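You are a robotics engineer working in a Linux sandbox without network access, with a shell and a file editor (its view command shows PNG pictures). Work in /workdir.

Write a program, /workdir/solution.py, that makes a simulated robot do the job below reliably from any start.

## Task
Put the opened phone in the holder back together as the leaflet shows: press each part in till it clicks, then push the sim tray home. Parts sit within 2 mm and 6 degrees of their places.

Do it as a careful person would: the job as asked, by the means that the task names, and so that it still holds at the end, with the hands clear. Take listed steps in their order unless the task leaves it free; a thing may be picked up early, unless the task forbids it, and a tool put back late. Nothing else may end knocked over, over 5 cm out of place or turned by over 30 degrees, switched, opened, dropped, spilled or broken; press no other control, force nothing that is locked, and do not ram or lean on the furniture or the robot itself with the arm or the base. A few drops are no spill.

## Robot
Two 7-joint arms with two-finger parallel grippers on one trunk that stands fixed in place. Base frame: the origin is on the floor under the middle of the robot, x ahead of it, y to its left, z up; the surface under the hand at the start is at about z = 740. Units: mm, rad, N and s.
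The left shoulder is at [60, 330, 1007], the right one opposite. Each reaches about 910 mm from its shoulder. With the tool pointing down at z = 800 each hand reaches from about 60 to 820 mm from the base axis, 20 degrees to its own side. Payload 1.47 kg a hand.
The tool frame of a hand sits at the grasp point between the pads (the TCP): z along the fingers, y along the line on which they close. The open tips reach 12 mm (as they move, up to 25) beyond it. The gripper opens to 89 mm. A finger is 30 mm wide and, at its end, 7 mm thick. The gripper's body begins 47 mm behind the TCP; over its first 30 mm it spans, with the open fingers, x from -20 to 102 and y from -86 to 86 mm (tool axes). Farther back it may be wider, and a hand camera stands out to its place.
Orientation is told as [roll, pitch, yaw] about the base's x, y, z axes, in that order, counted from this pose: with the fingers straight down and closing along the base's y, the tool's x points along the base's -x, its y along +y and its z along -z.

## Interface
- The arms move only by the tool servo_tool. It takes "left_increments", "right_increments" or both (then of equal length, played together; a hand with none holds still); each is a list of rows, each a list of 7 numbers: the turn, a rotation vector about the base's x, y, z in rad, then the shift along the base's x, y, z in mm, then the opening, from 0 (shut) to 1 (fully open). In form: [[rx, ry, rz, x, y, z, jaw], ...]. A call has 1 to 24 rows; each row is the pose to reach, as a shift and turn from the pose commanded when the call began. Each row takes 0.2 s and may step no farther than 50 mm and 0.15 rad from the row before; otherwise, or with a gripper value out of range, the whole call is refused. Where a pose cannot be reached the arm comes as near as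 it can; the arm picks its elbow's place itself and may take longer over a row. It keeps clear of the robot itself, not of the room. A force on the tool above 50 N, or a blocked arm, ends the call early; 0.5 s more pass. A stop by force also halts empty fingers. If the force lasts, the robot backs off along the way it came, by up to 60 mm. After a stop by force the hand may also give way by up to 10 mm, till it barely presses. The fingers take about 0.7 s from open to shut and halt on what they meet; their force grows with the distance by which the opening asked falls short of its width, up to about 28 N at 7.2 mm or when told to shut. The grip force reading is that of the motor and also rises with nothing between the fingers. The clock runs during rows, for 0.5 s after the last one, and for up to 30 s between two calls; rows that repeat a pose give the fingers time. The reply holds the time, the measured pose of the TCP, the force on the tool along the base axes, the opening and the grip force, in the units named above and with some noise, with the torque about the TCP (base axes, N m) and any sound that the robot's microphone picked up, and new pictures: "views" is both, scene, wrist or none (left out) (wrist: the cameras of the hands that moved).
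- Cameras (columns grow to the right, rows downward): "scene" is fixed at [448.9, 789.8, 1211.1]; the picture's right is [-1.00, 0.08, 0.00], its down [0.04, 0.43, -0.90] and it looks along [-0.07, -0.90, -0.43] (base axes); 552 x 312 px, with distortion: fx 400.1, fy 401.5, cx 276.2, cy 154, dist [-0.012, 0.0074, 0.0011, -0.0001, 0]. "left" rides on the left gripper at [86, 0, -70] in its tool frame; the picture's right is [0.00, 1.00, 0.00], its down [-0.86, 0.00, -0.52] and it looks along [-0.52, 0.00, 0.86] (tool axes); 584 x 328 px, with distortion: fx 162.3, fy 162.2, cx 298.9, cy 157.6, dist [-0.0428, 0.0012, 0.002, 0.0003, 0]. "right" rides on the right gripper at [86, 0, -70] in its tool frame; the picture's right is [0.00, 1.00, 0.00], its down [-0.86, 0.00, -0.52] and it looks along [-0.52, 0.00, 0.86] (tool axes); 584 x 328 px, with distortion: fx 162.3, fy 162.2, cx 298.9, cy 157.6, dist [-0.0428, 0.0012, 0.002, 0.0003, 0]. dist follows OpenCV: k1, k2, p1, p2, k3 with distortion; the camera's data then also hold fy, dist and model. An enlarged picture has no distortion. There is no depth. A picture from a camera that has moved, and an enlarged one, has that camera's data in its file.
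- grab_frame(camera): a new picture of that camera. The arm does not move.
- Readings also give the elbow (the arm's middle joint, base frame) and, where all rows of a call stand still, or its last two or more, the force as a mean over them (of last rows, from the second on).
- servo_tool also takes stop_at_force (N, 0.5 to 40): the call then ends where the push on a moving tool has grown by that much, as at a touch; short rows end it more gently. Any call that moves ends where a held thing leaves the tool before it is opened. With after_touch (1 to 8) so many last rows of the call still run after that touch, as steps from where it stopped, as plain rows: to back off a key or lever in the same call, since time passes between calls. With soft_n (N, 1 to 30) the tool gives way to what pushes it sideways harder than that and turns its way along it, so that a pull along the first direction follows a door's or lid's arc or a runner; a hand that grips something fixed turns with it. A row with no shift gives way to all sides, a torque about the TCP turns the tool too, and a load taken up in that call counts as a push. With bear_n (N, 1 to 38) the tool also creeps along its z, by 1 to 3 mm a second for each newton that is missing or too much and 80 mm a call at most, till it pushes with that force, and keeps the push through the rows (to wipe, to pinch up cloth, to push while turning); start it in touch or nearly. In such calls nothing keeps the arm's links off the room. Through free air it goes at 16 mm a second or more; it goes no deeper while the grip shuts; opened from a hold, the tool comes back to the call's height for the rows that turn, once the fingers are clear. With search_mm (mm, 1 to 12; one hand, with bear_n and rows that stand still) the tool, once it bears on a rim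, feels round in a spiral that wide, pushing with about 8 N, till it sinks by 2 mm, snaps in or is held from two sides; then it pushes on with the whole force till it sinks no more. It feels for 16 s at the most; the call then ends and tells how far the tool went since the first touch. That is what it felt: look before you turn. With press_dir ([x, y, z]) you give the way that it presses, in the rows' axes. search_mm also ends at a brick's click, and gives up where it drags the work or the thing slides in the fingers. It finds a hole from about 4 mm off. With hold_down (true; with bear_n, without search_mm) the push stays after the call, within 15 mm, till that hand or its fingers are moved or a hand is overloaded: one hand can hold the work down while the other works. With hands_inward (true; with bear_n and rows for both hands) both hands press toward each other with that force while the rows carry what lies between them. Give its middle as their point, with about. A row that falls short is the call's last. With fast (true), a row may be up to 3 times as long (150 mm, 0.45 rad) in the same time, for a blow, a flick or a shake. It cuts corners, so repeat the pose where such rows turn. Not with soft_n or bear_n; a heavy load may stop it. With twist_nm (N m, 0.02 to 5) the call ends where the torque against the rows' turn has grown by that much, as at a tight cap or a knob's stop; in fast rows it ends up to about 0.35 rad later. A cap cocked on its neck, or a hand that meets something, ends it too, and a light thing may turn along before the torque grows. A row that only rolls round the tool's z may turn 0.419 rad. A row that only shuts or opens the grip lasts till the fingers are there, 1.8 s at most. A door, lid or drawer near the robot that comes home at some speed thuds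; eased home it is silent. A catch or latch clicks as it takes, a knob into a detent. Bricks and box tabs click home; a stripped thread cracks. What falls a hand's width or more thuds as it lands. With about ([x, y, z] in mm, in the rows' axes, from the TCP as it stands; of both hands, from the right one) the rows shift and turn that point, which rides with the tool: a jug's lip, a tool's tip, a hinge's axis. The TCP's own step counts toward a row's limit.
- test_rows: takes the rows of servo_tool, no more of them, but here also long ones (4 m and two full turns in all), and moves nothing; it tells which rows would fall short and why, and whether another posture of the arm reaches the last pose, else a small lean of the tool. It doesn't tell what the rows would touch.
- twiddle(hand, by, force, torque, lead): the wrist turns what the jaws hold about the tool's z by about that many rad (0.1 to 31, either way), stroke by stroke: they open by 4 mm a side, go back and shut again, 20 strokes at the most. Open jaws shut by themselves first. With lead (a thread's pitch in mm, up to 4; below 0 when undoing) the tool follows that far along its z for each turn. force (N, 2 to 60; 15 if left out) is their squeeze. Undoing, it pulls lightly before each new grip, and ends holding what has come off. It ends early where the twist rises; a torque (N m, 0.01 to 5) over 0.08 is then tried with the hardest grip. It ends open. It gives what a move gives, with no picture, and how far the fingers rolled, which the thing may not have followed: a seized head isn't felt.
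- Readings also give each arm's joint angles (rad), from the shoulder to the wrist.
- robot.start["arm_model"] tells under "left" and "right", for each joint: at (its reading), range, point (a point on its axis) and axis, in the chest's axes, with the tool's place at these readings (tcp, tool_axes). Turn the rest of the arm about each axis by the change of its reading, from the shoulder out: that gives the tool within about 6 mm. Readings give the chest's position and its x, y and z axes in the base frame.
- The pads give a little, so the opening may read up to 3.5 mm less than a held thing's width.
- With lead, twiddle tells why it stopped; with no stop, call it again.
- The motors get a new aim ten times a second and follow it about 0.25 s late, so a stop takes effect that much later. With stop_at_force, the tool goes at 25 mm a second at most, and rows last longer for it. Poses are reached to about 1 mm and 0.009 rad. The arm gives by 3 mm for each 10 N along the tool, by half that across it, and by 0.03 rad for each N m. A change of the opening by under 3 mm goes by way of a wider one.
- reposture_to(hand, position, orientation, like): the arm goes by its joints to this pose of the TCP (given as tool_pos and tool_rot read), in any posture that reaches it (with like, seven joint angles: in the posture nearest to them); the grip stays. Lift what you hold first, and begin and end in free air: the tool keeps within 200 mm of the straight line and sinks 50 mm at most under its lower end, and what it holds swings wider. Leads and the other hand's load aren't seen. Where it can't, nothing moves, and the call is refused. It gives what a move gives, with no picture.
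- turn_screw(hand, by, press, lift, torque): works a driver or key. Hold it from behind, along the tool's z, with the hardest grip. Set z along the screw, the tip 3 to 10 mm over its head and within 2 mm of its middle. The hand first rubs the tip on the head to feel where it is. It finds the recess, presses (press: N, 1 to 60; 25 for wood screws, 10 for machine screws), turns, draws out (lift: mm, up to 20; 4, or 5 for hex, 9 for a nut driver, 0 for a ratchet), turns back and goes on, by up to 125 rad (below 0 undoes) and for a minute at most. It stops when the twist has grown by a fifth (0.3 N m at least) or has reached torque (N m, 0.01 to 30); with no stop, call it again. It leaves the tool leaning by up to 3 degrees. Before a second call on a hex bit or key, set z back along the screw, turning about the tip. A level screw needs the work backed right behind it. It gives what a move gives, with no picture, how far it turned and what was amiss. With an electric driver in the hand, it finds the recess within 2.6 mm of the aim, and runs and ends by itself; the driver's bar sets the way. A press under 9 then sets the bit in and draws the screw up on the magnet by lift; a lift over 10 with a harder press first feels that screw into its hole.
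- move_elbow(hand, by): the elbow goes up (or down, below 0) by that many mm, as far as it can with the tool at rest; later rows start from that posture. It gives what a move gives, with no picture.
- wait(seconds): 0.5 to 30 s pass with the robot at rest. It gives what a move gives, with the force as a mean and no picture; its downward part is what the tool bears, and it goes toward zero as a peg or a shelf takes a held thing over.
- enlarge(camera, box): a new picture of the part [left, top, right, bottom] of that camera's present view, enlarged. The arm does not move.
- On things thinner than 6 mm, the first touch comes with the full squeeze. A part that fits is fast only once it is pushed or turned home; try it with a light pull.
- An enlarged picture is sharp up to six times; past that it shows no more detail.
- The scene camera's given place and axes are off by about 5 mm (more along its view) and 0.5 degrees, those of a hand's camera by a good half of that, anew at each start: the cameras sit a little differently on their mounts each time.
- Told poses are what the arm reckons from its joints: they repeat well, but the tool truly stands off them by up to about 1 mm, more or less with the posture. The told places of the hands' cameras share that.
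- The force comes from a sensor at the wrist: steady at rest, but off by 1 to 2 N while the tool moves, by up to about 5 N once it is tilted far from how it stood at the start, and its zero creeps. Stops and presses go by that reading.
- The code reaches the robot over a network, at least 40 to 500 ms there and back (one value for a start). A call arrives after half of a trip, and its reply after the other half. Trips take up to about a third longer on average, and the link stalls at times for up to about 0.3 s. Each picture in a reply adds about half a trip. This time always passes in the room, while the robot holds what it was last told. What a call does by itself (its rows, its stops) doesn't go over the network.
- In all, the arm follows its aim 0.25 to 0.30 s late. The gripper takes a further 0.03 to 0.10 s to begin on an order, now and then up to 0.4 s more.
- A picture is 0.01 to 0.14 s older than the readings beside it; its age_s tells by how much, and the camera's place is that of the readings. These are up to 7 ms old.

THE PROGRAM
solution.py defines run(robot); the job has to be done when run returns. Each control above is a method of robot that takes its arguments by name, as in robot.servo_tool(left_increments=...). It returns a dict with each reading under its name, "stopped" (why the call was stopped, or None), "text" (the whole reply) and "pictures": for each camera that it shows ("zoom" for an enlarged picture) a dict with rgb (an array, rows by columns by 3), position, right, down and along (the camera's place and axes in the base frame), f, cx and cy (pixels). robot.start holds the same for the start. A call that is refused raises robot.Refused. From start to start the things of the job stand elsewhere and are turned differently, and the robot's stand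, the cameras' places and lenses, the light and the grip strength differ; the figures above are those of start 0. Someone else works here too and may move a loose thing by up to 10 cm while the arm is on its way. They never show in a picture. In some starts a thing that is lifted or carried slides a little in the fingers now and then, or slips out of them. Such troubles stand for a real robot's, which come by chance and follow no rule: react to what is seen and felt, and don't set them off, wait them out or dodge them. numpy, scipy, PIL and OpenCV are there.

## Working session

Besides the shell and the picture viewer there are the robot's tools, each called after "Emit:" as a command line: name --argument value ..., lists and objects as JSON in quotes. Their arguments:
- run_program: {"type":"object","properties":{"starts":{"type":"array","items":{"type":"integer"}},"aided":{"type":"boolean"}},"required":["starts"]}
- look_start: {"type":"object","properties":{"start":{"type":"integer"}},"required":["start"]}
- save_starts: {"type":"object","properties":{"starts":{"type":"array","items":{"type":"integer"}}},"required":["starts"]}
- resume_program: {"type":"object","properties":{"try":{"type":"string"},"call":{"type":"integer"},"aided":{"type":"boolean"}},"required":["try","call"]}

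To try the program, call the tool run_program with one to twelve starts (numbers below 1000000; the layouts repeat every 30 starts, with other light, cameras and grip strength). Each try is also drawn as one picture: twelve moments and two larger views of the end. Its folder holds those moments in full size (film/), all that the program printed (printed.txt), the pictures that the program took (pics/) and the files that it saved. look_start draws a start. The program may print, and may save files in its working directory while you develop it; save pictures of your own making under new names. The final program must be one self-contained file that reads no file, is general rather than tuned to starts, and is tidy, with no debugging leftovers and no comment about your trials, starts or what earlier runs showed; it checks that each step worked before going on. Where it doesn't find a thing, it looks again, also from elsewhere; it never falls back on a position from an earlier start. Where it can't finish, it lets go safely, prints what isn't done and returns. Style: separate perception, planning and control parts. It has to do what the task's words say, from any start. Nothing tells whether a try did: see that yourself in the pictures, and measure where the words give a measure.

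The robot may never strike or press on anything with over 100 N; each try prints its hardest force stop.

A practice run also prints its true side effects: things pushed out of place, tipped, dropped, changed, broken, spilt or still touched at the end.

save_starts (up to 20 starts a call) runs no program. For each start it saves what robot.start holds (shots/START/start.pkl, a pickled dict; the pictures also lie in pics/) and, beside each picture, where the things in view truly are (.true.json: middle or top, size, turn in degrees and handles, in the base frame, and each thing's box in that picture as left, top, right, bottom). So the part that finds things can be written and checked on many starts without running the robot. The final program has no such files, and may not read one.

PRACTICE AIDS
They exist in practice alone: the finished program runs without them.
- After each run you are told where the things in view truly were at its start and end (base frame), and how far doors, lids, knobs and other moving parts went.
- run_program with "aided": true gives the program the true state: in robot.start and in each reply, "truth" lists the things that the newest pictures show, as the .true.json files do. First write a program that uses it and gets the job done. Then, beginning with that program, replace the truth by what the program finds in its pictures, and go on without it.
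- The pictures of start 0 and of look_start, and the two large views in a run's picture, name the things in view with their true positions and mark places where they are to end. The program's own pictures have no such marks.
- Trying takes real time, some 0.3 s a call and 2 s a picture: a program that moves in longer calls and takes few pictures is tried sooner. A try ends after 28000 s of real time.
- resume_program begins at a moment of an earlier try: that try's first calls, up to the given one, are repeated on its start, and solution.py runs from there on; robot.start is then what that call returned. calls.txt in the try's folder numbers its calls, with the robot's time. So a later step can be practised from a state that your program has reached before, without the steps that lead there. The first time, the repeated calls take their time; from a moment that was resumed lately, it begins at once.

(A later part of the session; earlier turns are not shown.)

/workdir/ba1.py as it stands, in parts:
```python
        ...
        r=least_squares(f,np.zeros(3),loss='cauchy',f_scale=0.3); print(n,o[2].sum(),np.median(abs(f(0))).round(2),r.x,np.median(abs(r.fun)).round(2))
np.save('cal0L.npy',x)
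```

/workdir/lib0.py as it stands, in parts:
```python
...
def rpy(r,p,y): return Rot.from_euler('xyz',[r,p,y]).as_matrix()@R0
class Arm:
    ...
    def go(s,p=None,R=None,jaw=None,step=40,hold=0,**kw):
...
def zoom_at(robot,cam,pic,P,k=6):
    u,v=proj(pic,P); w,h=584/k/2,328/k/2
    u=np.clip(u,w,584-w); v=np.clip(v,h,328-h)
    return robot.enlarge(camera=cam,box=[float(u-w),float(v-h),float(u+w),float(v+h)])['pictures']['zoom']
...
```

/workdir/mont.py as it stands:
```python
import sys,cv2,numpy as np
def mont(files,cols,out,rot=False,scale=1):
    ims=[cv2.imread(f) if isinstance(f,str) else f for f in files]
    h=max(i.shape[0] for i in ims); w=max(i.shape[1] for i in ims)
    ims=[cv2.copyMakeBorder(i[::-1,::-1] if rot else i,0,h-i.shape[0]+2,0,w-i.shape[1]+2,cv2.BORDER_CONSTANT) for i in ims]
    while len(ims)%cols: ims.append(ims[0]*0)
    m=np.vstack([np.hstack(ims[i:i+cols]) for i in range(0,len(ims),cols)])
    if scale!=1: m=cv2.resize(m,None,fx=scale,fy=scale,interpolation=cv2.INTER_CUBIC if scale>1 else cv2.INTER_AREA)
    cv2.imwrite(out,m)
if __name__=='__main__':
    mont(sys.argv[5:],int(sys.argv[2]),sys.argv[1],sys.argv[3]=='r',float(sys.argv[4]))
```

View /workdir/pics/a.png

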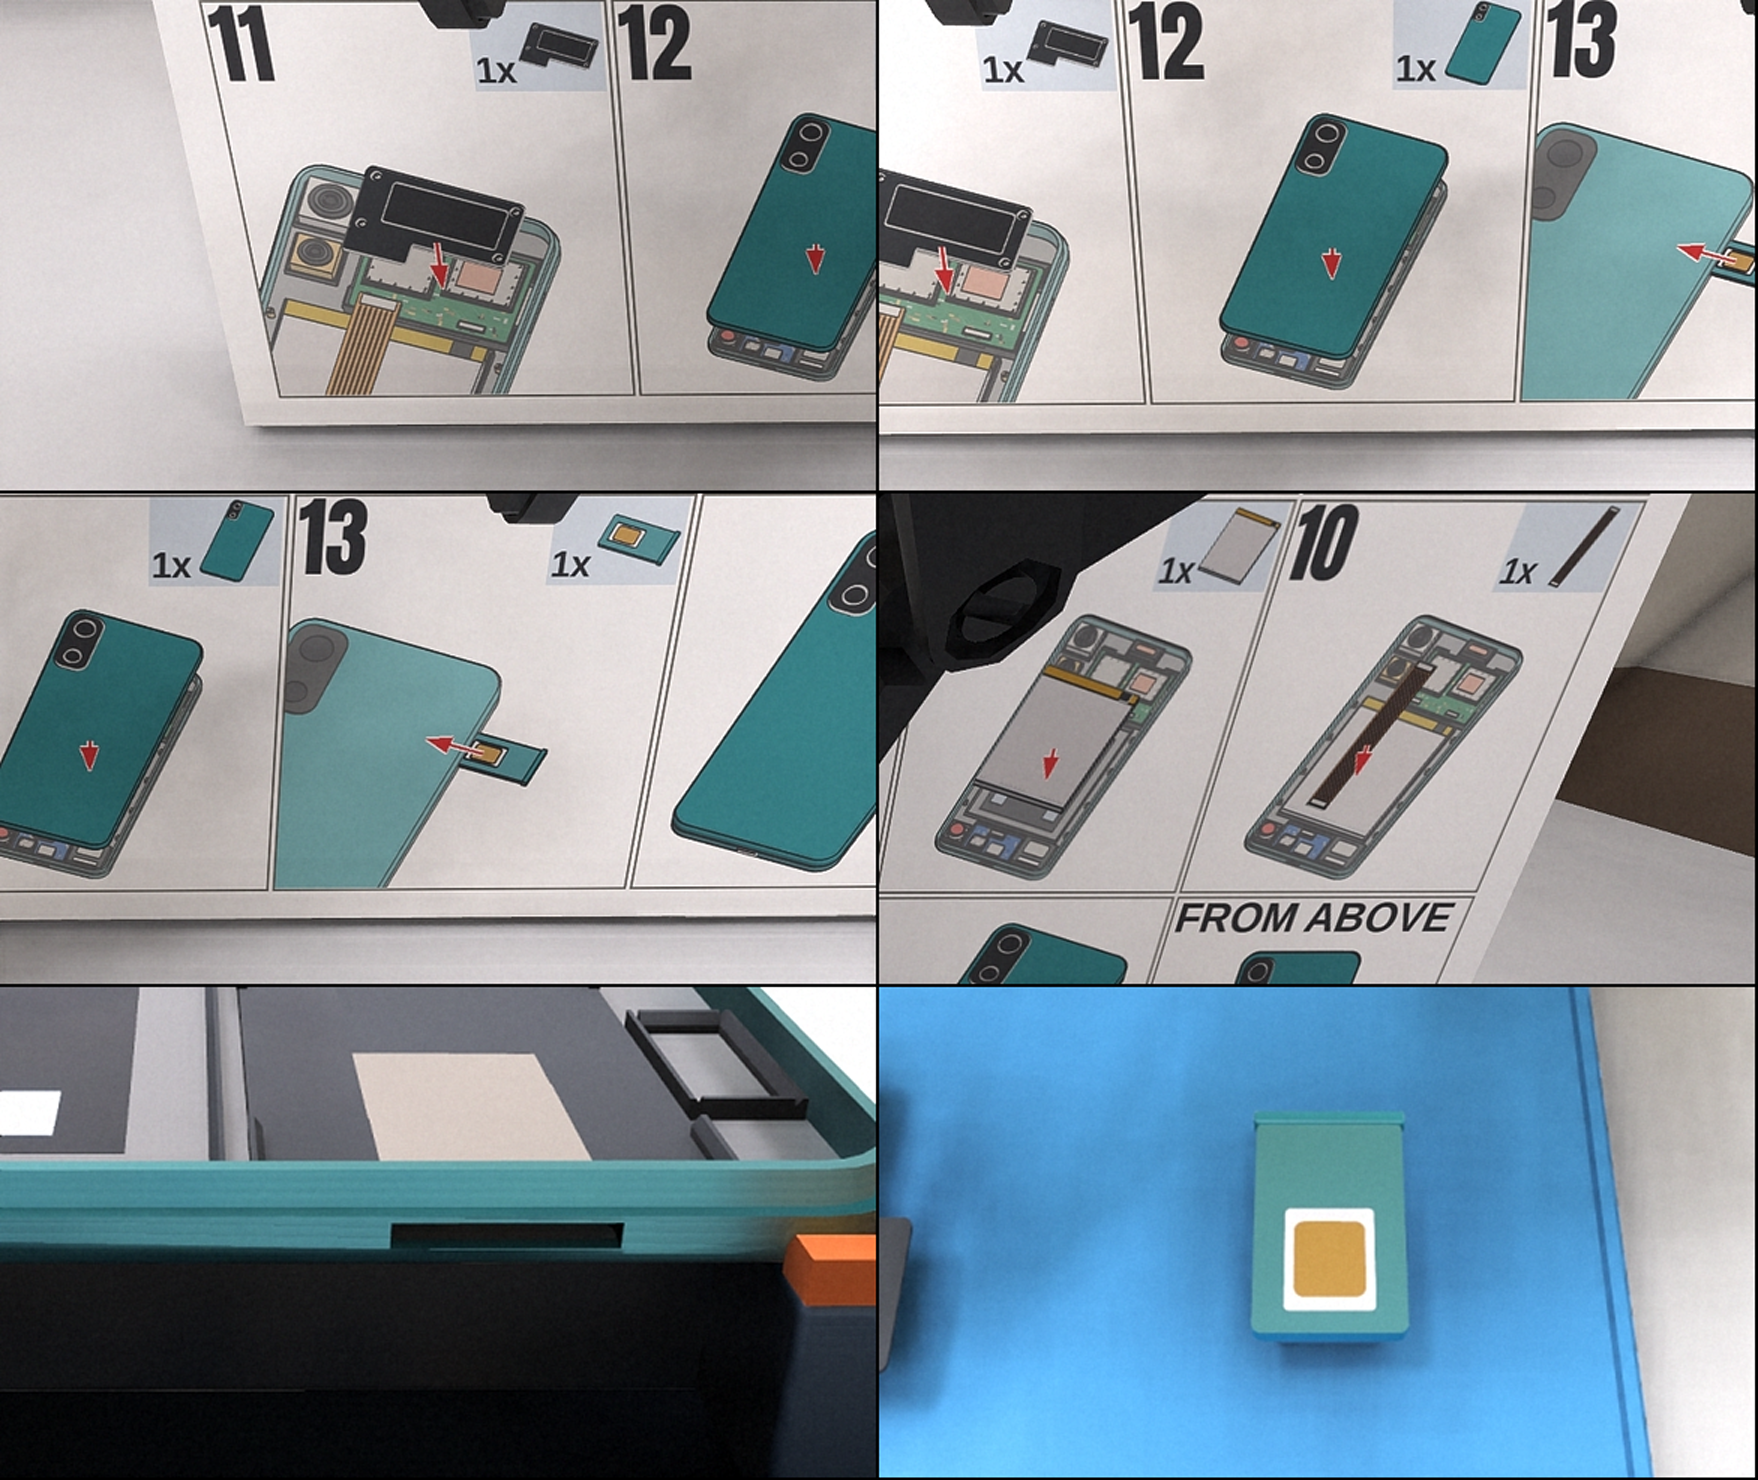

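```bash
cd /workdir; mkdir -p src; cat > src/a_head.py <<'E'
"""Refit the opened phone: find each part, set it in its place, press it till it clicks, push the sim tray home.

Units are mm, rad and N. A pose is an array (x, y, z, yaw). The phone and every part have a frame of their own:
u points to the phone's top end, v to its left and z up, from the phone's floor or from the part's underside.
"""
from collections import namedtuple

import cv2
import numpy as np
from scipy.optimize import least_squares
from scipy.spatial.transform import Rotation

E
cat > src/b_geom.py <<'E'

# ---------------------------------------------------------------------------------------------------------------------
# Geometry
# ---------------------------------------------------------------------------------------------------------------------

def wrap(angle):
    return (angle + np.pi) % (2 * np.pi) - np.pi


def turn(yaw):
    c, s = np.cos(yaw), np.sin(yaw)
    return np.array([[c, -s, 0], [s, c, 0], [0, 0, 1]])


def to_world(pose, points):
    return np.asarray(points, float) @ turn(pose[3]).T + pose[:3]


def to_local(pose, points):
    return (np.asarray(points, float) - pose[:3]) @ turn(pose[3])


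def compose(pose, inner):
    """The pose `inner`, given in the frame of `pose`, in the base frame."""
    return np.append(to_world(pose, inner[:3]), pose[3] + inner[3])


def relative(pose, other):
    """The pose `other` in the frame of `pose`."""
    return np.append(to_local(pose, other[:3]), wrap(other[3] - pose[3]))

E
cat > src/d_view.py <<'E'

# ---------------------------------------------------------------------------------------------------------------------
# Perception
# ---------------------------------------------------------------------------------------------------------------------

class View:
    """A picture and its camera. `mount` corrects the told camera: a turn and a shift in the camera's own axes."""

    def __init__(self, picture, mount=np.zeros(6)):
        self.picture = picture
        left, _, right = np.linalg.svd(np.stack([picture[k] for k in ("right", "down", "along")], 1))
        told = left @ right
        self.axes = told @ Rotation.from_rotvec(mount[:3]).as_matrix()
        self.position = np.asarray(picture["position"], float) + told @ mount[3:]
        self.focal = np.array([picture["f"], picture.get("fy", picture["f"])], float)
        self.centre = np.array([picture["cx"], picture["cy"]], float)
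        self.dist = picture.get("dist")

    @property
    def rgb(self):
        return self.picture["rgb"]

    def project(self, points):
        local = (np.asarray(points, float) - self.position) @ self.axes
        depth = np.maximum(local[..., 2], 1e-3)
        x, y = local[..., 0] / depth, local[..., 1] / depth
        if self.dist is not None:
            k1, k2, p1, p2, k3 = self.dist
            r2 = np.minimum(x * x + y * y, 6.0)
            radial = 1 + r2 * (k1 + r2 * (k2 + r2 * k3))
            x, y = (x * radial + 2 * p1 * x * y + p2 * (r2 + 2 * x * x),
                    y * radial + 2 * p2 * x * y + p1 * (r2 + 2 * y * y))
        return np.stack([x, y], -1) * self.focal + self.centre

    def inside(self, pixels, margin=0):
        height, width = self.rgb.shape[:2]
        return np.all((pixels >= margin) & (pixels <= np.array([width, height]) - 1 - margin), axis=-1)

    def scale(self, point):
        """Pixels per mm at that point."""
        return self.focal[0] / max((np.asarray(point[:3]) - self.position) @ self.axes[:, 2], 1.0)

    def slide_to(self, pose, z):
        """The pose moved along the line of sight to the height z."""
        ray = pose[:3] - self.position
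        return np.append(self.position + ray * (z - self.position[2]) / ray[2], pose[3])

E
cat > models0.py <<'E'
# u, v, length, width, corner radius, bottom, top, colour
SILVER=(175,172,172); BLACK=(35,35,38); WHITE=(240,240,240)
M={
'green main board':[(0,0,33,46,1,0,0.9,(35,110,60)),(3.7,11.4,21.8,19.4,0,0.9,2.0,SILVER),(5.25,-11.05,19.1,20.5,0,0.9,2.0,SILVER),(5.1,-9.45,10,11.1,0,2.0,2.0,(205,125,95)),(-13.3,14.3,2.4,9.4,0,1.3,1.3,SILVER),(-13.3,-12,2.2,7.5,0,1.3,1.3,SILVER)],
'large silver camera':[(0,0,15,15,0.3,0,4,SILVER),(0,0,12.2,12.2,6.1,4,4.6,BLACK),(0,0,4.2,4.2,2.1,5,5,SILVER),(0,0,3,3,1.5,5,5,BLACK)],
'small gold camera':[(0,0,12,12,0.3,0,3.6,(190,150,65)),(0,0,9.7,9.7,4.85,3.6,4.2,BLACK),(0,0,3.4,3.4,1.7,4.6,4.6,SILVER),(0,0,2.4,2.4,1.2,4.6,4.6,BLACK)],
'black earpiece':[(0,0,7,16,0.3,0,4,BLACK),(0,0,3.8,12.2,1.9,4,4,(205,130,100))],
'motor':[(0,0,10,10,5,0,4,SILVER),(0,0,8.1,8.1,4.05,4,4,(225,55,55))],
'grey loudspeaker':[(0,0,18,20,0.8,0,4.6,(55,57,65)),(2.5,0,9.5,14.4,1.5,4.6,4.6,SILVER),(-6.5,0,3.2,14.2,0,4.6,4.6,WHITE)],
'blue charging board':[(0,0,18,30,1,0,0.9,(35,65,165)),(-2.9,7.9,8.7,10.8,0,0.9,2.6,SILVER),(-5.1,-4.6,7.3,8.8,0.8,0.9,3.6,SILVER),(5.6,0,4,10,0,0.9,3.3,BLACK),(5.6,0,2.6,8.4,0,3.3,3.3,SILVER)],
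'orange ribbon link':[(0,0,98,12,0,1,1.5,(205,125,55)),(46.6,0,4.2,10,0,1.5,1.5,SILVER),(-46.6,0,4.2,10,0,1.5,1.5,SILVER)],
'silver phone battery':[(0,0,78,58,0.5,0,4,(200,195,200)),(36.3,0,5.3,58,0,4,4,(230,175,50)),(36.2,-22.3,5.6,6,0,4.2,4.2,BLACK)],
'black board shield':[(4,0,24,44,2,0,0.8,(65,67,75)),(-11,13,10,18,1,0,0.8,(65,67,75))]+[(u,v,3,3,1.5,0.9,0.9,SILVER) for u in (13,-5) for v in (19.1,-19.1)],
'loaded sim tray':[(0,0,15,27,1,0,1.3,(70,160,160)),(0,4.95,8.8,12.3,0.5,1.3,1.3,WHITE),(0,4.95,7.2,8.7,1.2,1.3,1.3,(200,160,70))],
'teal back cover':[(0,0,158,75,9,0,3,(50,170,170)),(56.3,25.5,37,18,7,3,4,BLACK)],
}
E
cat > src/e_shape.py <<'E'

class Shape:
    """What a thing looks like: slabs with rounded corners, listed from the lowest up, and points along their edges."""

    def __init__(self, slabs, spacing=None):
        self.slabs = [Slab(*s) for s in slabs]
        rims = [self.rim(s, spacing or np.clip((s.length + s.width) / 30, 0.5, 2.5)) for s in self.slabs]
        self.radius = max(np.hypot(*points.T).max() for points, _ in rims)
        self.height = max(s.top for s in self.slabs)
        columns = []
        for i, (slab, (points, normals)) in enumerate(zip(self.slabs, rims)):
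            inner, outer = self.slab_at(points - 0.2 * normals), self.slab_at(points + 0.2 * normals)
            colours = np.array([s.colour for s in self.slabs], float)
            contrast = (colours[outer] - colours[i]) * (outer >= 0)[:, None]
            keep = (inner == i) & (outer < i) & ((outer < 0) | contrast.any(1))
            heights = np.tile([slab.bottom, slab.top], (len(points), 1))
            columns.append(np.column_stack([points, normals, heights, contrast, np.full(len(points), i)])[keep])
        table = np.vstack(columns)
        self.points, self.normals, self.heights, self.contrast = np.split(table[:, :9], [2, 4, 6], axis=1)
        self.contrast = self.contrast / np.maximum(np.linalg.norm(self.contrast, axis=1, keepdims=True), 1)
        self.owner = table[:, 9].astype(int)

    @staticmethod
    def rim(slab, spacing):
        """Points along a slab's outline and the outward normals there; sharp corners are left out."""
        half = np.array([slab.length, slab.width]) / 2 - slab.corner
        points, normals = [], []
        for quarter in range(4):
            normal = np.round(turn(quarter * np.pi / 2)[:2, 0])
            along = np.array([-normal[1], normal[0]])
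            reach = abs(along) @ half
            count = int(round(2 * reach / spacing))
            for t in (np.arange(count) + 0.5) / max(count, 1) * 2 - 1:
                points.append(normal * (half + slab.corner) + along * t * max(reach - 0.2, 0))
                normals.append(normal)
            count = int(round(slab.corner * np.pi / 2 / spacing)) if slab.corner > 0.9 else 0
            for angle in (quarter + (np.arange(count) + 0.5) / max(count, 1)) * np.pi / 2:
                normals.append(turn(angle)[:2, 0])
                points.append((normal + along) * half + slab.corner * normals[-1])
        return np.array(points) + [slab.u, slab.v], np.array(normals)

    def slab_at(self, points, slant=(0.0, 0.0)):
        """The uppermost slab at each point, or -1. With `slant`, a slab is shifted by that much per mm of height."""
        found = np.full(points.shape[:-1], -1)
        for i, s in enumerate(self.slabs):
            offset = points - [s.u, s.v] - np.multiply(slant, s.top - self.height)
            over = np.maximum(abs(offset) - (np.array([s.length, s.width]) / 2 - s.corner), 0)
            found[np.hypot(over[..., 0], over[..., 1]) <= s.corner] = i
        return found

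    def edges(self, pose, eye):
        """Edge points and outward normals in the base frame: a slab shows its foot toward the eye, else its top."""
        facing = ((to_local(pose, eye)[:2] - self.points) * self.normals).sum(1) > 0
        z = np.where(facing, self.heights[:, 0], self.heights[:, 1])
        normals = np.column_stack([self.normals, np.zeros(len(z))]) @ turn(pose[3]).T
        return to_world(pose, np.column_stack([self.points, z])), normals


def trace_edges(view, shape, pose, reach):
    """Seek each edge point of the shape within `reach` pixels. Gives the pixels found, their normals and validity."""
    points, normals = shape.edges(pose, view.position)
    pixels = view.project(points)
    along = view.project(points + 0.1 * np.cross([0, 0, 1], normals)) - pixels
    along /= np.maximum(np.linalg.norm(along, axis=1, keepdims=True), 1e-9)
    across = np.stack([-along[:, 1], along[:, 0]], 1)
    across *= np.sign(((view.project(points + 0.1 * normals) - pixels) * across).sum(1, keepdims=True))
    image = cv2.GaussianBlur(view.rgb.astype(np.float32), (0, 0), 0.8)
    steps = np.arange(-reach - 1, reach + 1.01, 0.5)
    profile = 0
    for side in (-1.2, 0, 1.2):
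        at = (pixels[:, None] + side * along[:, None] + steps[None, :, None] * across[:, None]).astype(np.float32)
        profile = profile + cv2.remap(image, at[..., 0], at[..., 1], cv2.INTER_CUBIC) / 3
    change, steps = profile[:, 2:] - profile[:, :-2], steps[1:-1]
    strength = np.where(shape.contrast.any(1)[:, None], (change * shape.contrast[:, None]).sum(2),
                        np.linalg.norm(change, axis=2))
    peak = (strength[:, 1:-1] >= strength[:, :-2]) & (strength[:, 1:-1] > strength[:, 2:])
    merit = np.sqrt(np.maximum(strength[:, 1:-1], 0)) * peak * np.exp(-0.5 * (steps[1:-1] / reach) ** 2)
    rows, best = np.arange(len(pixels)), merit.argmax(1) + 1
    before, top, after = (strength[rows, best + k] for k in (-1, 0, 1))
    offset = steps[best] + 0.5 * np.clip(0.5 * (before - after) / np.minimum(before - 2 * top + after, -1e-6), -1, 1)
    valid = view.inside(pixels, reach + 2) & (merit.max(1) > 0) & (top > 4)
    return pixels + offset[:, None] * across, across, valid


def edge_errors(view, shape, pose, traced):
    pixels, across, valid = traced
    return ((view.project(shape.edges(pose, view.position)[0]) - pixels) * across).sum(1)[valid]

E
cat > core_dev.py <<'E'
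import os
_d=os.path.dirname(os.path.abspath(__file__))
for f in ('a_head','b_geom'): exec(open(f'{_d}/src/{f}.py').read())
Slab = namedtuple("Slab", "u v length width corner bottom top colour")
for f in ('d_view','e_shape'): exec(open(f'{_d}/src/{f}.py').read())
E
cat > ba2.py <<'E'
from core_dev import *
import pickle
np.set_printoptions(precision=3,suppress=True,linewidth=150)
S=pickle.load(open('runs/007_start0/look3.pkl','rb'))
G=(165,165,170)
PH=Shape([(-13,0,66,48,0,0,0,(70,70,72)),(-13,17,54.1,8.1,0,0.05,0.05,(190,205,230)),(-13,-17,54.1,8.1,0,0.05,0.05,(190,205,230))])
pics=[S[f'cal{j}'] for j in range(10)]
x=np.array([0,0,0,0,0,0,460,-50,770.2,0.])
for rad in (25,25,16,10,5,3,3):
    obs=[trace_edges(View(p,x[:6]),PH,x[6:],rad) for p in pics]
    res=lambda x:np.concatenate([edge_errors(View(p,x[:6]),PH,x[6:],o) for p,o in zip(pics,obs)]+[x[:3]/0.05,x[3:6]/20])
    r=least_squares(res,x,loss='cauchy',f_scale=max(0.5,rad/5),x_scale='jac'); x=r.x
    print(rad,x,np.median(abs(r.fun)))
for p,o in zip(pics,obs):
    f=lambda d:edge_errors(View(p,x[:6]),PH,x[6:]+d,o); r=least_squares(f,np.zeros(4),loss='cauchy',f_scale=0.3); print(o[2].sum(),r.x,np.median(abs(r.fun)).round(2))
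np.save('cal0R.npy',x)
E
python3 ba2.py
```

```text
25 [ -0.004   0.001   0.003   1.449  -1.624   1.703 460.051 -50.895 769.406   0.001] 0.7617506673220396
25 [ -0.001   0.003   0.006   1.293  -1.252   1.348 460.083 -50.942 769.307  -0.002] 0.9458722532307245
16 [ -0.001   0.003   0.003   1.215  -0.901   1.617 460.045 -50.924 769.919   0.   ] 0.46622571236420535
10 [ -0.002   0.003   0.      1.091  -1.002   1.782 460.02  -50.874 769.994   0.004] 0.3581531207663309
5 [ -0.002   0.004  -0.002   0.87   -1.011   1.774 460.004 -50.828 770.006   0.007] 0.29552931750854966
3 [ -0.002   0.005  -0.003   0.782  -1.042   1.772 459.993 -50.807 770.019   0.008] 0.24522011910433672
3 [ -0.002   0.005  -0.003   0.788  -1.04    1.773 459.994 -50.807 770.019   0.008] 0.24544992253226663
189 [ 0.349 -0.146  0.315  0.   ] 0.11
27 [ 0.963 -2.925 -0.843  0.001] 0.05
204 [ 0.054  0.022  0.097 -0.   ] 0.14
205 [-0.065  0.077  0.094  0.   ] 0.13
210 [-0.044  0.138 -0.087 -0.   ] 0.12
204 [-0.304 -0.102 -0.288 -0.001] 0.15
210 [-0.072 -0.009 -0.034  0.001] 0.12
210 [-0.009 -0.098 -0.035 -0.001] 0.11
210 [-0.048 -0.015  0.191 -0.001] 0.11
210 [0.006 0.017 0.012 0.001] 0.1
```

```bash
cd /workdir; python3 - <<'E'
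import pickle,cv2,numpy as np
from mont import mont
S=pickle.load(open('runs/007_start0/look3.pkl','rb'))
g=lambda n:S[n]['rgb'][::-1,::-1,::-1].copy()
mont([g(n) for n in ['cal0','cal1','cal2','cal5']],4,'pics/a.png',scale=0.6)
for j in range(3): print({k:v for k,v in S[f'cal{j}'].items() if k!='rgb'})
E
```

```text
{'position': array([343.7, -51.3, 897.2]), 'right': array([-0.0011,  1.    , -0.002 ]), 'down': array([0.8553, 0.0021, 0.5181]), 'along': array([ 0.5182, -0.001 , -0.8553]), 'f': 722.5, 'cx': 288.0, 'cy': 120.0, 'age_s': 0.048}
{'position': array([373.3, -51.1, 897.2]), 'right': array([-8.0e-04,  1.0e+00, -1.8e-03]), 'down': array([0.8553, 0.0017, 0.5181]), 'along': array([ 0.5181, -0.0011, -0.8553]), 'f': 722.5, 'cx': 291.1, 'cy': 120.5, 'age_s': 0.048}
{'position': array([ 386.6, -112.8,  897.7]), 'right': array([-7.130e-01,  7.011e-01, -4.000e-04]), 'down': array([0.6009, 0.6112, 0.5151]), 'along': array([ 0.3614,  0.3672, -0.8571]), 'f': 721.3, 'cx': 289.0, 'cy': 119.3, 'age_s': 0.025}
```

View /workdir/pics/a.png

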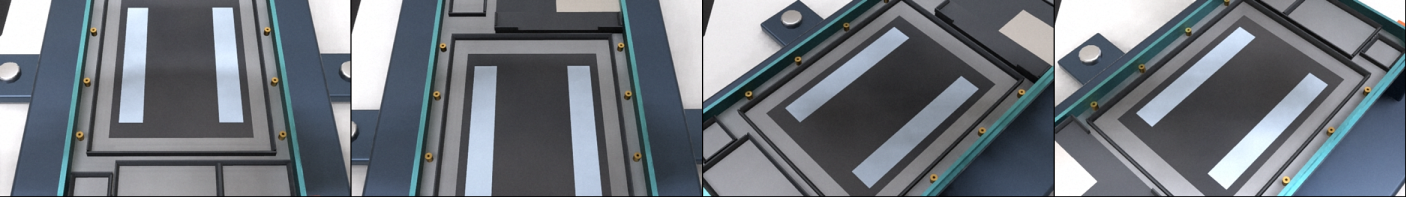

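```bash
cd /workdir; cat >> core_dev.py <<'E'
def overlay(view,shape,pose,k=1,crop=None):
    im=cv2.resize(np.ascontiguousarray(view.rgb[...,::-1]),None,fx=k,fy=k,interpolation=cv2.INTER_CUBIC)
    px=(view.project(shape.edges(pose,view.position)[0])+0.5)*k-0.5
    for p in px:
        if abs(p).max()<1e4: cv2.circle(im,tuple(int(round(a*16)) for a in p),12,(0,0,255),-1,cv2.LINE_AA,4)
    if crop:
        c=px.mean(0); im=cv2.getRectSubPix(im,crop,(float(round(c[0])),float(round(c[1]))))
    return im[::-1,::-1].copy()
E
python3 - <<'E'
exec(open('ba2.py').read().split('for rad')[0])
from mont import mont
x=np.load('cal0R.npy')
mont([overlay(View(pics[j],x[:6]),PH,x[6:],1.5) for j in (0,1)],2,'pics/a.png')
E
```

```text
(no output)
```

View /workdir/pics/a.png

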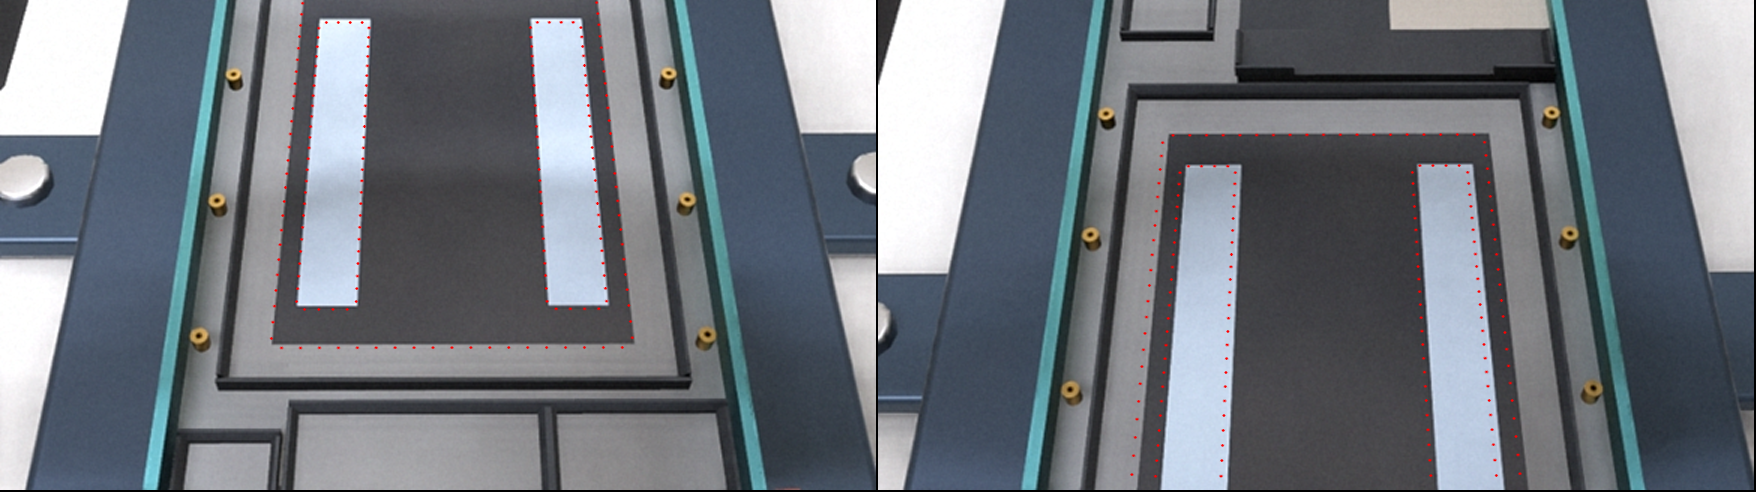

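```bash
cd /workdir; python3 - <<'E'
exec(open('ba2.py').read().split('for rad')[0])
x=np.load('cal0R.npy')
for p in pics:
    v=View(p,x[:6]); pose=x[6:].copy()
    for rad in (10,5,3):
        o=trace_edges(v,PH,pose,rad)
        r=least_squares(lambda q:edge_errors(v,PH,q,o),pose,loss='cauchy',f_scale=max(.3,rad/5),x_scale='jac'); pose=r.x
    e=np.median(abs(r.fun))
    r=least_squares(lambda m:edge_errors(View(p,m),PH,x[6:],o),x[:6],loss='cauchy',f_scale=0.3,x_scale='jac')
    print(o[2].sum(),pose,e.round(2),r.x*[1e3,1e3,1e3,1,1,1],np.median(abs(r.fun)).round(2),p['cx'],p['cy'],p['f'],p['rgb'].shape)
E
```

```text
189 [460.342 -50.951 770.345   0.008] 0.11 [ 0.72   5.409 -2.265  0.842 -1.032  1.746] 0.08 288.0 120.0 722.5 (327, 584, 3)
167 [460.195 -51.622 770.068   0.008] 0.1 [-1.164  5.642 -2.444  1.468 -1.013  1.732] 0.1 291.1 120.5 722.5 (327, 584, 3)
204 [460.048 -50.786 770.115   0.008] 0.12 [-4.48   4.064 -2.749  0.922 -1.444  1.944] 0.11 289.0 119.3 721.3 (327, 584, 3)
205 [459.928 -50.731 770.109   0.008] 0.13 [-3.932  2.924 -3.07   1.061 -1.227  1.997] 0.11 290.1 122.4 721.3 (327, 584, 3)
210 [459.95  -50.672 769.93    0.008] 0.11 [-1.026  2.61  -3.363  1.168 -0.661  1.707] 0.08 290.3 120.5 722.5 (327, 584, 3)
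204 [459.69  -50.912 769.739   0.007] 0.15 [-4.901  3.185 -3.63   1.164 -1.519  1.527] 0.11 295.3 122.9 721.3 (327, 584, 3)
210 [459.919 -50.817 769.976   0.008] 0.11 [-4.357  2.981 -3.236  1.042 -1.367  1.785] 0.09 292.9 119.3 721.3 (327, 584, 3)
210 [459.982 -50.904 769.972   0.007] 0.12 [-4.237 -0.268 -4.378  1.472 -1.322  1.826] 0.1 294.5 54.6 721.3 (327, 584, 3)
210 [459.948 -50.822 770.206   0.007] 0.1 [-1.092  2.144 -4.31   1.177 -0.823  1.901] 0.07 288.8 53.5 720.1 (327, 584, 3)
210 [460.005 -50.79  770.024   0.009] 0.11 [-3.065  4.776 -1.728  0.776 -1.137  1.796] 0.09 293.4 164.0 721.3 (327, 584, 3)
```

```bash
cd /workdir; cat lib0.py > solution.py; cat >> solution.py <<'E'
def run(robot):
    L=Arm(robot,'left'); Rr=Arm(robot,'right')
    S=[]
    L.go([400,350,1000])
    ph=np.array([447,-50,772.])
    def shot(A,d):
        r=A.go(ph+d+[0,0,55],views='none',hold=2)
        R=rpy(*r[A.side+'_tool_rot']); C=np.array(r[A.side+'_tool_pos'])+R@np.array([86,0,-70.])
        pic=dict(position=C,right=R@np.array([0,1,0.]),down=R@np.array([-0.8556,0,-0.5177]),along=R@np.array([-0.5177,0,0.8556]),f=162.3,cx=298.9,cy=157.6)
        S.append((A.side,d,zoom_at(robot,A.side,pic,ph,k=4.5),r[A.side+'_tool_pos'],r[A.side+'_joint angles']))
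    for A in (Rr,L):
        A.go(ph+[0,0,120])
        for dx in (-30,-20,-10,0,0,10,20,30,20,10,0,-10,-20): shot(A,np.array([dx,0,0.]))
        for dy in (-20,-10,0,10,20,10,0,-10): shot(A,np.array([0,dy,0.]))
        for dz in (20,0,-10,-15,0,20): shot(A,np.array([0,0,dz]))
        A.go([400,-380,1000]) if A is Rr else None
    pickle.dump(S,open('look4.pkl','wb'))
E
```

```text
(no output)
```

Emit:
run_program --starts '[0]' --aided true

```text
start 0: the program ran to its end; ended at 98 s after 112 calls; force stops 0; side effects: none; picture: runs/008_start0/film.png
truly, at the start (base frame, mm): loaded sim tray middle [342.0, -291.0, 755.0], turned -69.0 degrees; green main board middle [481.0, 265.0, 755.0], turned -80.0 degrees; large silver camera middle [493.0, 196.0, 757.0], turned -80.0 degrees; small gold camera middle [503.0, 142.0, 756.0], turned -80.0 degrees; black earpiece middle [444.0, 131.0, 756.0], turned -80.0 degrees; blue charging board middle [363.0, 244.0, 756.0], turned -80.0 degrees; grey loudspeaker middle [375.0, 175.0, 756.0], turned -80.0 degrees; silver phone battery middle [480.0, -243.0, 756.0], turned -69.0 degrees; orange ribbon link middle [425.0, 235.0, 754.0], turned 10.0 degrees; black board shield middle [398.0, -274.0, 755.0], turned -69.0 degrees; teal back cover middle [468.0, -376.0, 759.0], turned -69.0 degrees; blue small parts mat middle [431.0, 200.0, 747.0], turned -80.0 degrees; opened teal phone middle [460.0, -50.0, 772.0], turned -90.0 degrees; blue large parts mat middle [450.0, -327.0, 750.0], turned -69.0 degrees; phone leaflet middle [788.0, 53.0, 873.0], turned -99.0 degrees
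truly, at the end (base frame, mm): loaded sim tray middle [342.0, -291.0, 755.0], turned -69.0 degrees; green main board middle [481.0, 265.0, 755.0], turned -80.0 degrees; large silver camera middle [493.0, 196.0, 757.0], turned -80.0 degrees; small gold camera middle [503.0, 142.0, 756.0], turned -80.0 degrees; black earpiece middle [444.0, 131.0, 756.0], turned -80.0 degrees; blue charging board middle [363.0, 244.0, 756.0], turned -80.0 degrees; grey loudspeaker middle [375.0, 175.0, 756.0], turned -80.0 degrees; silver phone battery middle [480.0, -243.0, 756.0], turned -69.0 degrees; orange ribbon link middle [425.0, 235.0, 754.0], turned 10.0 degrees; black board shield middle [398.0, -274.0, 755.0], turned -69.0 degrees; teal back cover middle [468.0, -376.0, 759.0], turned -69.0 degrees; opened teal phone middle [460.0, -50.0, 772.0], turned -90.0 degrees; blue large parts mat middle [450.0, -327.0, 750.0], turned -69.0 degrees; blue small parts mat middle [431.0, 200.0, 747.0], turned -80.0 degrees; phone leaflet middle [788.0, 53.0, 873.0], turned -99.0 degrees
```

```bash
cd /workdir; cat > t4.py <<'E'
exec(open('ba2.py').read().split('for rad')[0])
D=pickle.load(open('runs/008_start0/look4.pkl','rb'))
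X={'right':np.load('cal0R.npy'),'left':np.load('cal0L.npy')}
for side,d,p,tp,q in D:
    x=X[side]; v=View(p,x[:6]); pose=np.array([460,-50.4,770.1,0.004])
    for rad in (10,5,3):
        o=trace_edges(v,PH,pose,rad)
        r=least_squares(lambda q:edge_errors(v,PH,q,o),pose,loss='cauchy',f_scale=max(.3,rad/5),x_scale='jac'); pose=r.x
    print(side[0],d.astype(int),(pose-[460,-50,770,0]).round(3),np.round(np.array(tp)-d-[447,-50,827],1),p['right'][[0,2]]*1e3,p['along'][0])
E
python3 t4.py
```

```text
r [-30   0   0] [ 0.152 -0.871  0.41   0.008] [ 0.  -0.6 -0.3] [-1.1 -1.7] 0.518
r [-20   0   0] [ 0.193 -0.896  0.375  0.008] [-0.2 -0.3  0. ] [-0.9 -1.9] 0.5181
r [-10   0   0] [ 0.174 -1.044  0.087  0.008] [-0.6 -0.2 -0.3] [-1.5 -2. ] 0.5183
r [0 0 0] [ 0.138 -1.212  0.13   0.008] [-0.5 -0.1 -0.2] [-1.3 -1.7] 0.5179
r [0 0 0] [ 0.135 -1.223  0.04   0.008] [-0.5 -0.1 -0.2] [-1.3 -1.8] 0.5179
r [10  0  0] [ 0.219 -1.302  0.033  0.008] [-0.5 -0.4 -0.5] [-1.1 -1.8] 0.518
r [20  0  0] [ 0.044 -1.223  0.168  0.008] [-0.3 -0.1 -0.4] [-1.1 -1.8] 0.518
r [30  0  0] [ 0.233 -1.603  0.116  0.008] [-0.6 -0.3 -0.4] [-1.  -1.9] 0.518
r [20  0  0] [ 0.071 -1.43  -0.082  0.008] [-0.3 -0.6 -0.3] [-1.2 -1.8] 0.5178
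r [10  0  0] [ 0.297 -1.329  0.24   0.008] [-0.2 -0.3 -0.3] [-1.  -1.6] 0.518
r [0 0 0] [ 0.021 -1.031  0.069  0.008] [ 0.2 -0.5 -0.3] [-1.4 -1.7] 0.518
r [-10   0   0] [ 0.378 -1.063  0.079  0.008] [-0.2 -0.5 -0.4] [-1.5 -1.6] 0.5183
r [-20   0   0] [ 0.156 -1.172  0.414  0.008] [-0.4 -0.5 -0.2] [-1.3 -1.8] 0.5179
r [  0 -20   0] [-0.131 -0.985  0.097  0.008] [-0.2 -0.4  0. ] [-1.  -1.4] 0.5181
r [  0 -10   0] [ 0.083 -1.193  0.142  0.008] [ 0.  -0.6 -0.1] [-1.2 -1.9] 0.5179
r [0 0 0] [ 0.157 -1.278  0.152  0.008] [-0.8  0.  -0.2] [-1.1 -1.9] 0.5179
r [ 0 10  0] [ 0.217 -1.299  0.119  0.008] [-0.1  0.  -0.2] [-1.3 -1.8] 0.5181
r [ 0 20  0] [ 0.342 -1.275  0.114  0.008] [-0.2 -0.7 -0.1] [-1.  -1.8] 0.5181
r [ 0 10  0] [ 0.21  -1.186  0.556  0.008] [-0.2 -0.2  0. ] [-1.4 -1.8] 0.5181
r [0 0 0] [ 0.123 -1.06   0.062  0.008] [-0.4  0.  -0.3] [-1.3 -1.6] 0.518
r [  0 -10   0] [ 0.205 -1.011  0.376  0.008] [-0.4  0.1 -0.1] [-1.4 -1.5] 0.5181
r [ 0  0 20] [ 0.311 -1.208  0.091  0.008] [ 0.2 -0.5 -0.4] [-1.2 -1.9] 0.5182
r [0 0 0] [ 0.106 -1.236  0.222  0.008] [-0.3 -0.3 -0.3] [-1.3 -2.2] 0.518
r [  0   0 -10] [ 0.278 -1.015  0.063  0.008] [-0.4 -0.3 -0.1] [-1.4 -1.9] 0.518
r [  0   0 -15] [ 0.05  -1.381  0.202  0.008] [-0.3 -0.1 -0.2] [-1.1 -1.7] 0.518
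r [0 0 0] [ 0.301 -1.411 -0.013  0.008] [-0.2 -0.3 -0.4] [-1.1 -2.1] 0.5182
r [ 0  0 20] [ 0.167 -1.083  0.259  0.008] [ 0.  -0.5 -0.6] [-1.  -1.8] 0.5181
l [-30   0   0] [0.143 0.498 0.296 0.001] [ 0.  -0.4  0.2] [-0.8 -0.1] 0.5179
l [-20   0   0] [0.211 0.332 0.364 0.001] [-0.5 -0.2 -0.8] [-0.7 -0.3] 0.5175
l [-10   0   0] [0.108 0.192 0.17  0.001] [-0.2 -0.1 -0.6] [-0.9 -0.2] 0.5175
l [0 0 0] [0.216 0.174 0.164 0.001] [ 0.1 -0.5 -0.4] [-0.8 -0.3] 0.5173
l [0 0 0] [0.235 0.202 0.09  0.001] [ 0.1 -0.5 -0.3] [-0.8 -0.5] 0.5173
l [10  0  0] [0.093 0.195 0.048 0.001] [-0.4 -0.8 -0.2] [-0.7 -0.1] 0.5176
l [20  0  0] [0.382 0.267 0.144 0.001] [-0.1 -0.6 -0.2] [-1.  -0.1] 0.5175
l [30  0  0] [0.178 0.167 0.083 0.001] [-0.5 -0.1 -0.1] [-0.7 -0.3] 0.5175
l [20  0  0] [0.25  0.21  0.339 0.001] [-0.1 -0.3 -0.3] [-0.7 -0.8] 0.5177
l [10  0  0] [0.289 0.268 0.133 0.001] [ 0.2 -0.2 -0.6] [-0.7 -0.2] 0.5177
l [0 0 0] [ 0.254  0.241 -0.046  0.001] [-0.3  0.2 -0.1] [-0.9 -0.1] 0.5174
l [-10   0   0] [ 0.295  0.476 -0.078  0.001] [ 0.  -0.4 -0.3] [-0.7  0.1] 0.5172
l [-20   0   0] [0.147 0.269 0.068 0.001] [ 0.5 -0.4 -0.3] [-0.7 -0.5] 0.5174
l [  0 -20   0] [ 0.118  0.152 -0.317  0.001] [-0.5 -0.5 -0.8] [-0.7 -0.2] 0.5175
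l [  0 -10   0] [0.215 0.353 0.011 0.001] [-0.2 -0.2  0. ] [-1.  -0.4] 0.5175
l [0 0 0] [0.011 0.336 0.04  0.001] [-0.5 -0.5  0. ] [-0.8 -0.3] 0.5173
l [ 0 10  0] [0.299 0.296 0.236 0.001] [-0.1 -0.9 -0.4] [-0.7 -0.3] 0.5176
l [ 0 20  0] [0.017 0.228 0.215 0.001] [-0.1 -0.2  0.3] [-1.  -0.5] 0.5173
l [ 0 10  0] [0.286 0.288 0.292 0.001] [-0.3 -0.8 -0.1] [-1.1 -0.1] 0.5176
l [0 0 0] [ 0.084  0.303 -0.005  0.001] [-0.3 -0.5 -0.6] [-0.9  0.1] 0.5176
l [  0 -10   0] [0.257 0.17  0.134 0.001] [-0.5 -0.3 -0.4] [-1.  -0.2] 0.5171
l [ 0  0 20] [-0.     0.304  0.006  0.001] [-0.4  0.3 -0.2] [-1.3 -0.4] 0.5176
l [0 0 0] [0.308 0.234 0.143 0.001] [-0.1 -0.3 -0.5] [-1.1 -0.3] 0.5175
l [  0   0 -10] [0.318 0.169 0.018 0.001] [-0.1 -0.7 -0.1] [-0.8 -0.2] 0.5175
l [  0   0 -15] [0.27  0.44  0.156 0.001] [ 0.4 -0.8 -0.2] [-1.  -0.1] 0.5176
l [0 0 0] [0.215 0.225 0.176 0.001] [-0.3 -0.2 -0.4] [-0.9 -0.5] 0.5177
l [ 0  0 20] [0.055 0.144 0.001 0.001] [ 0.   0.2 -0.2] [-0.9 -0.2] 0.5176
```

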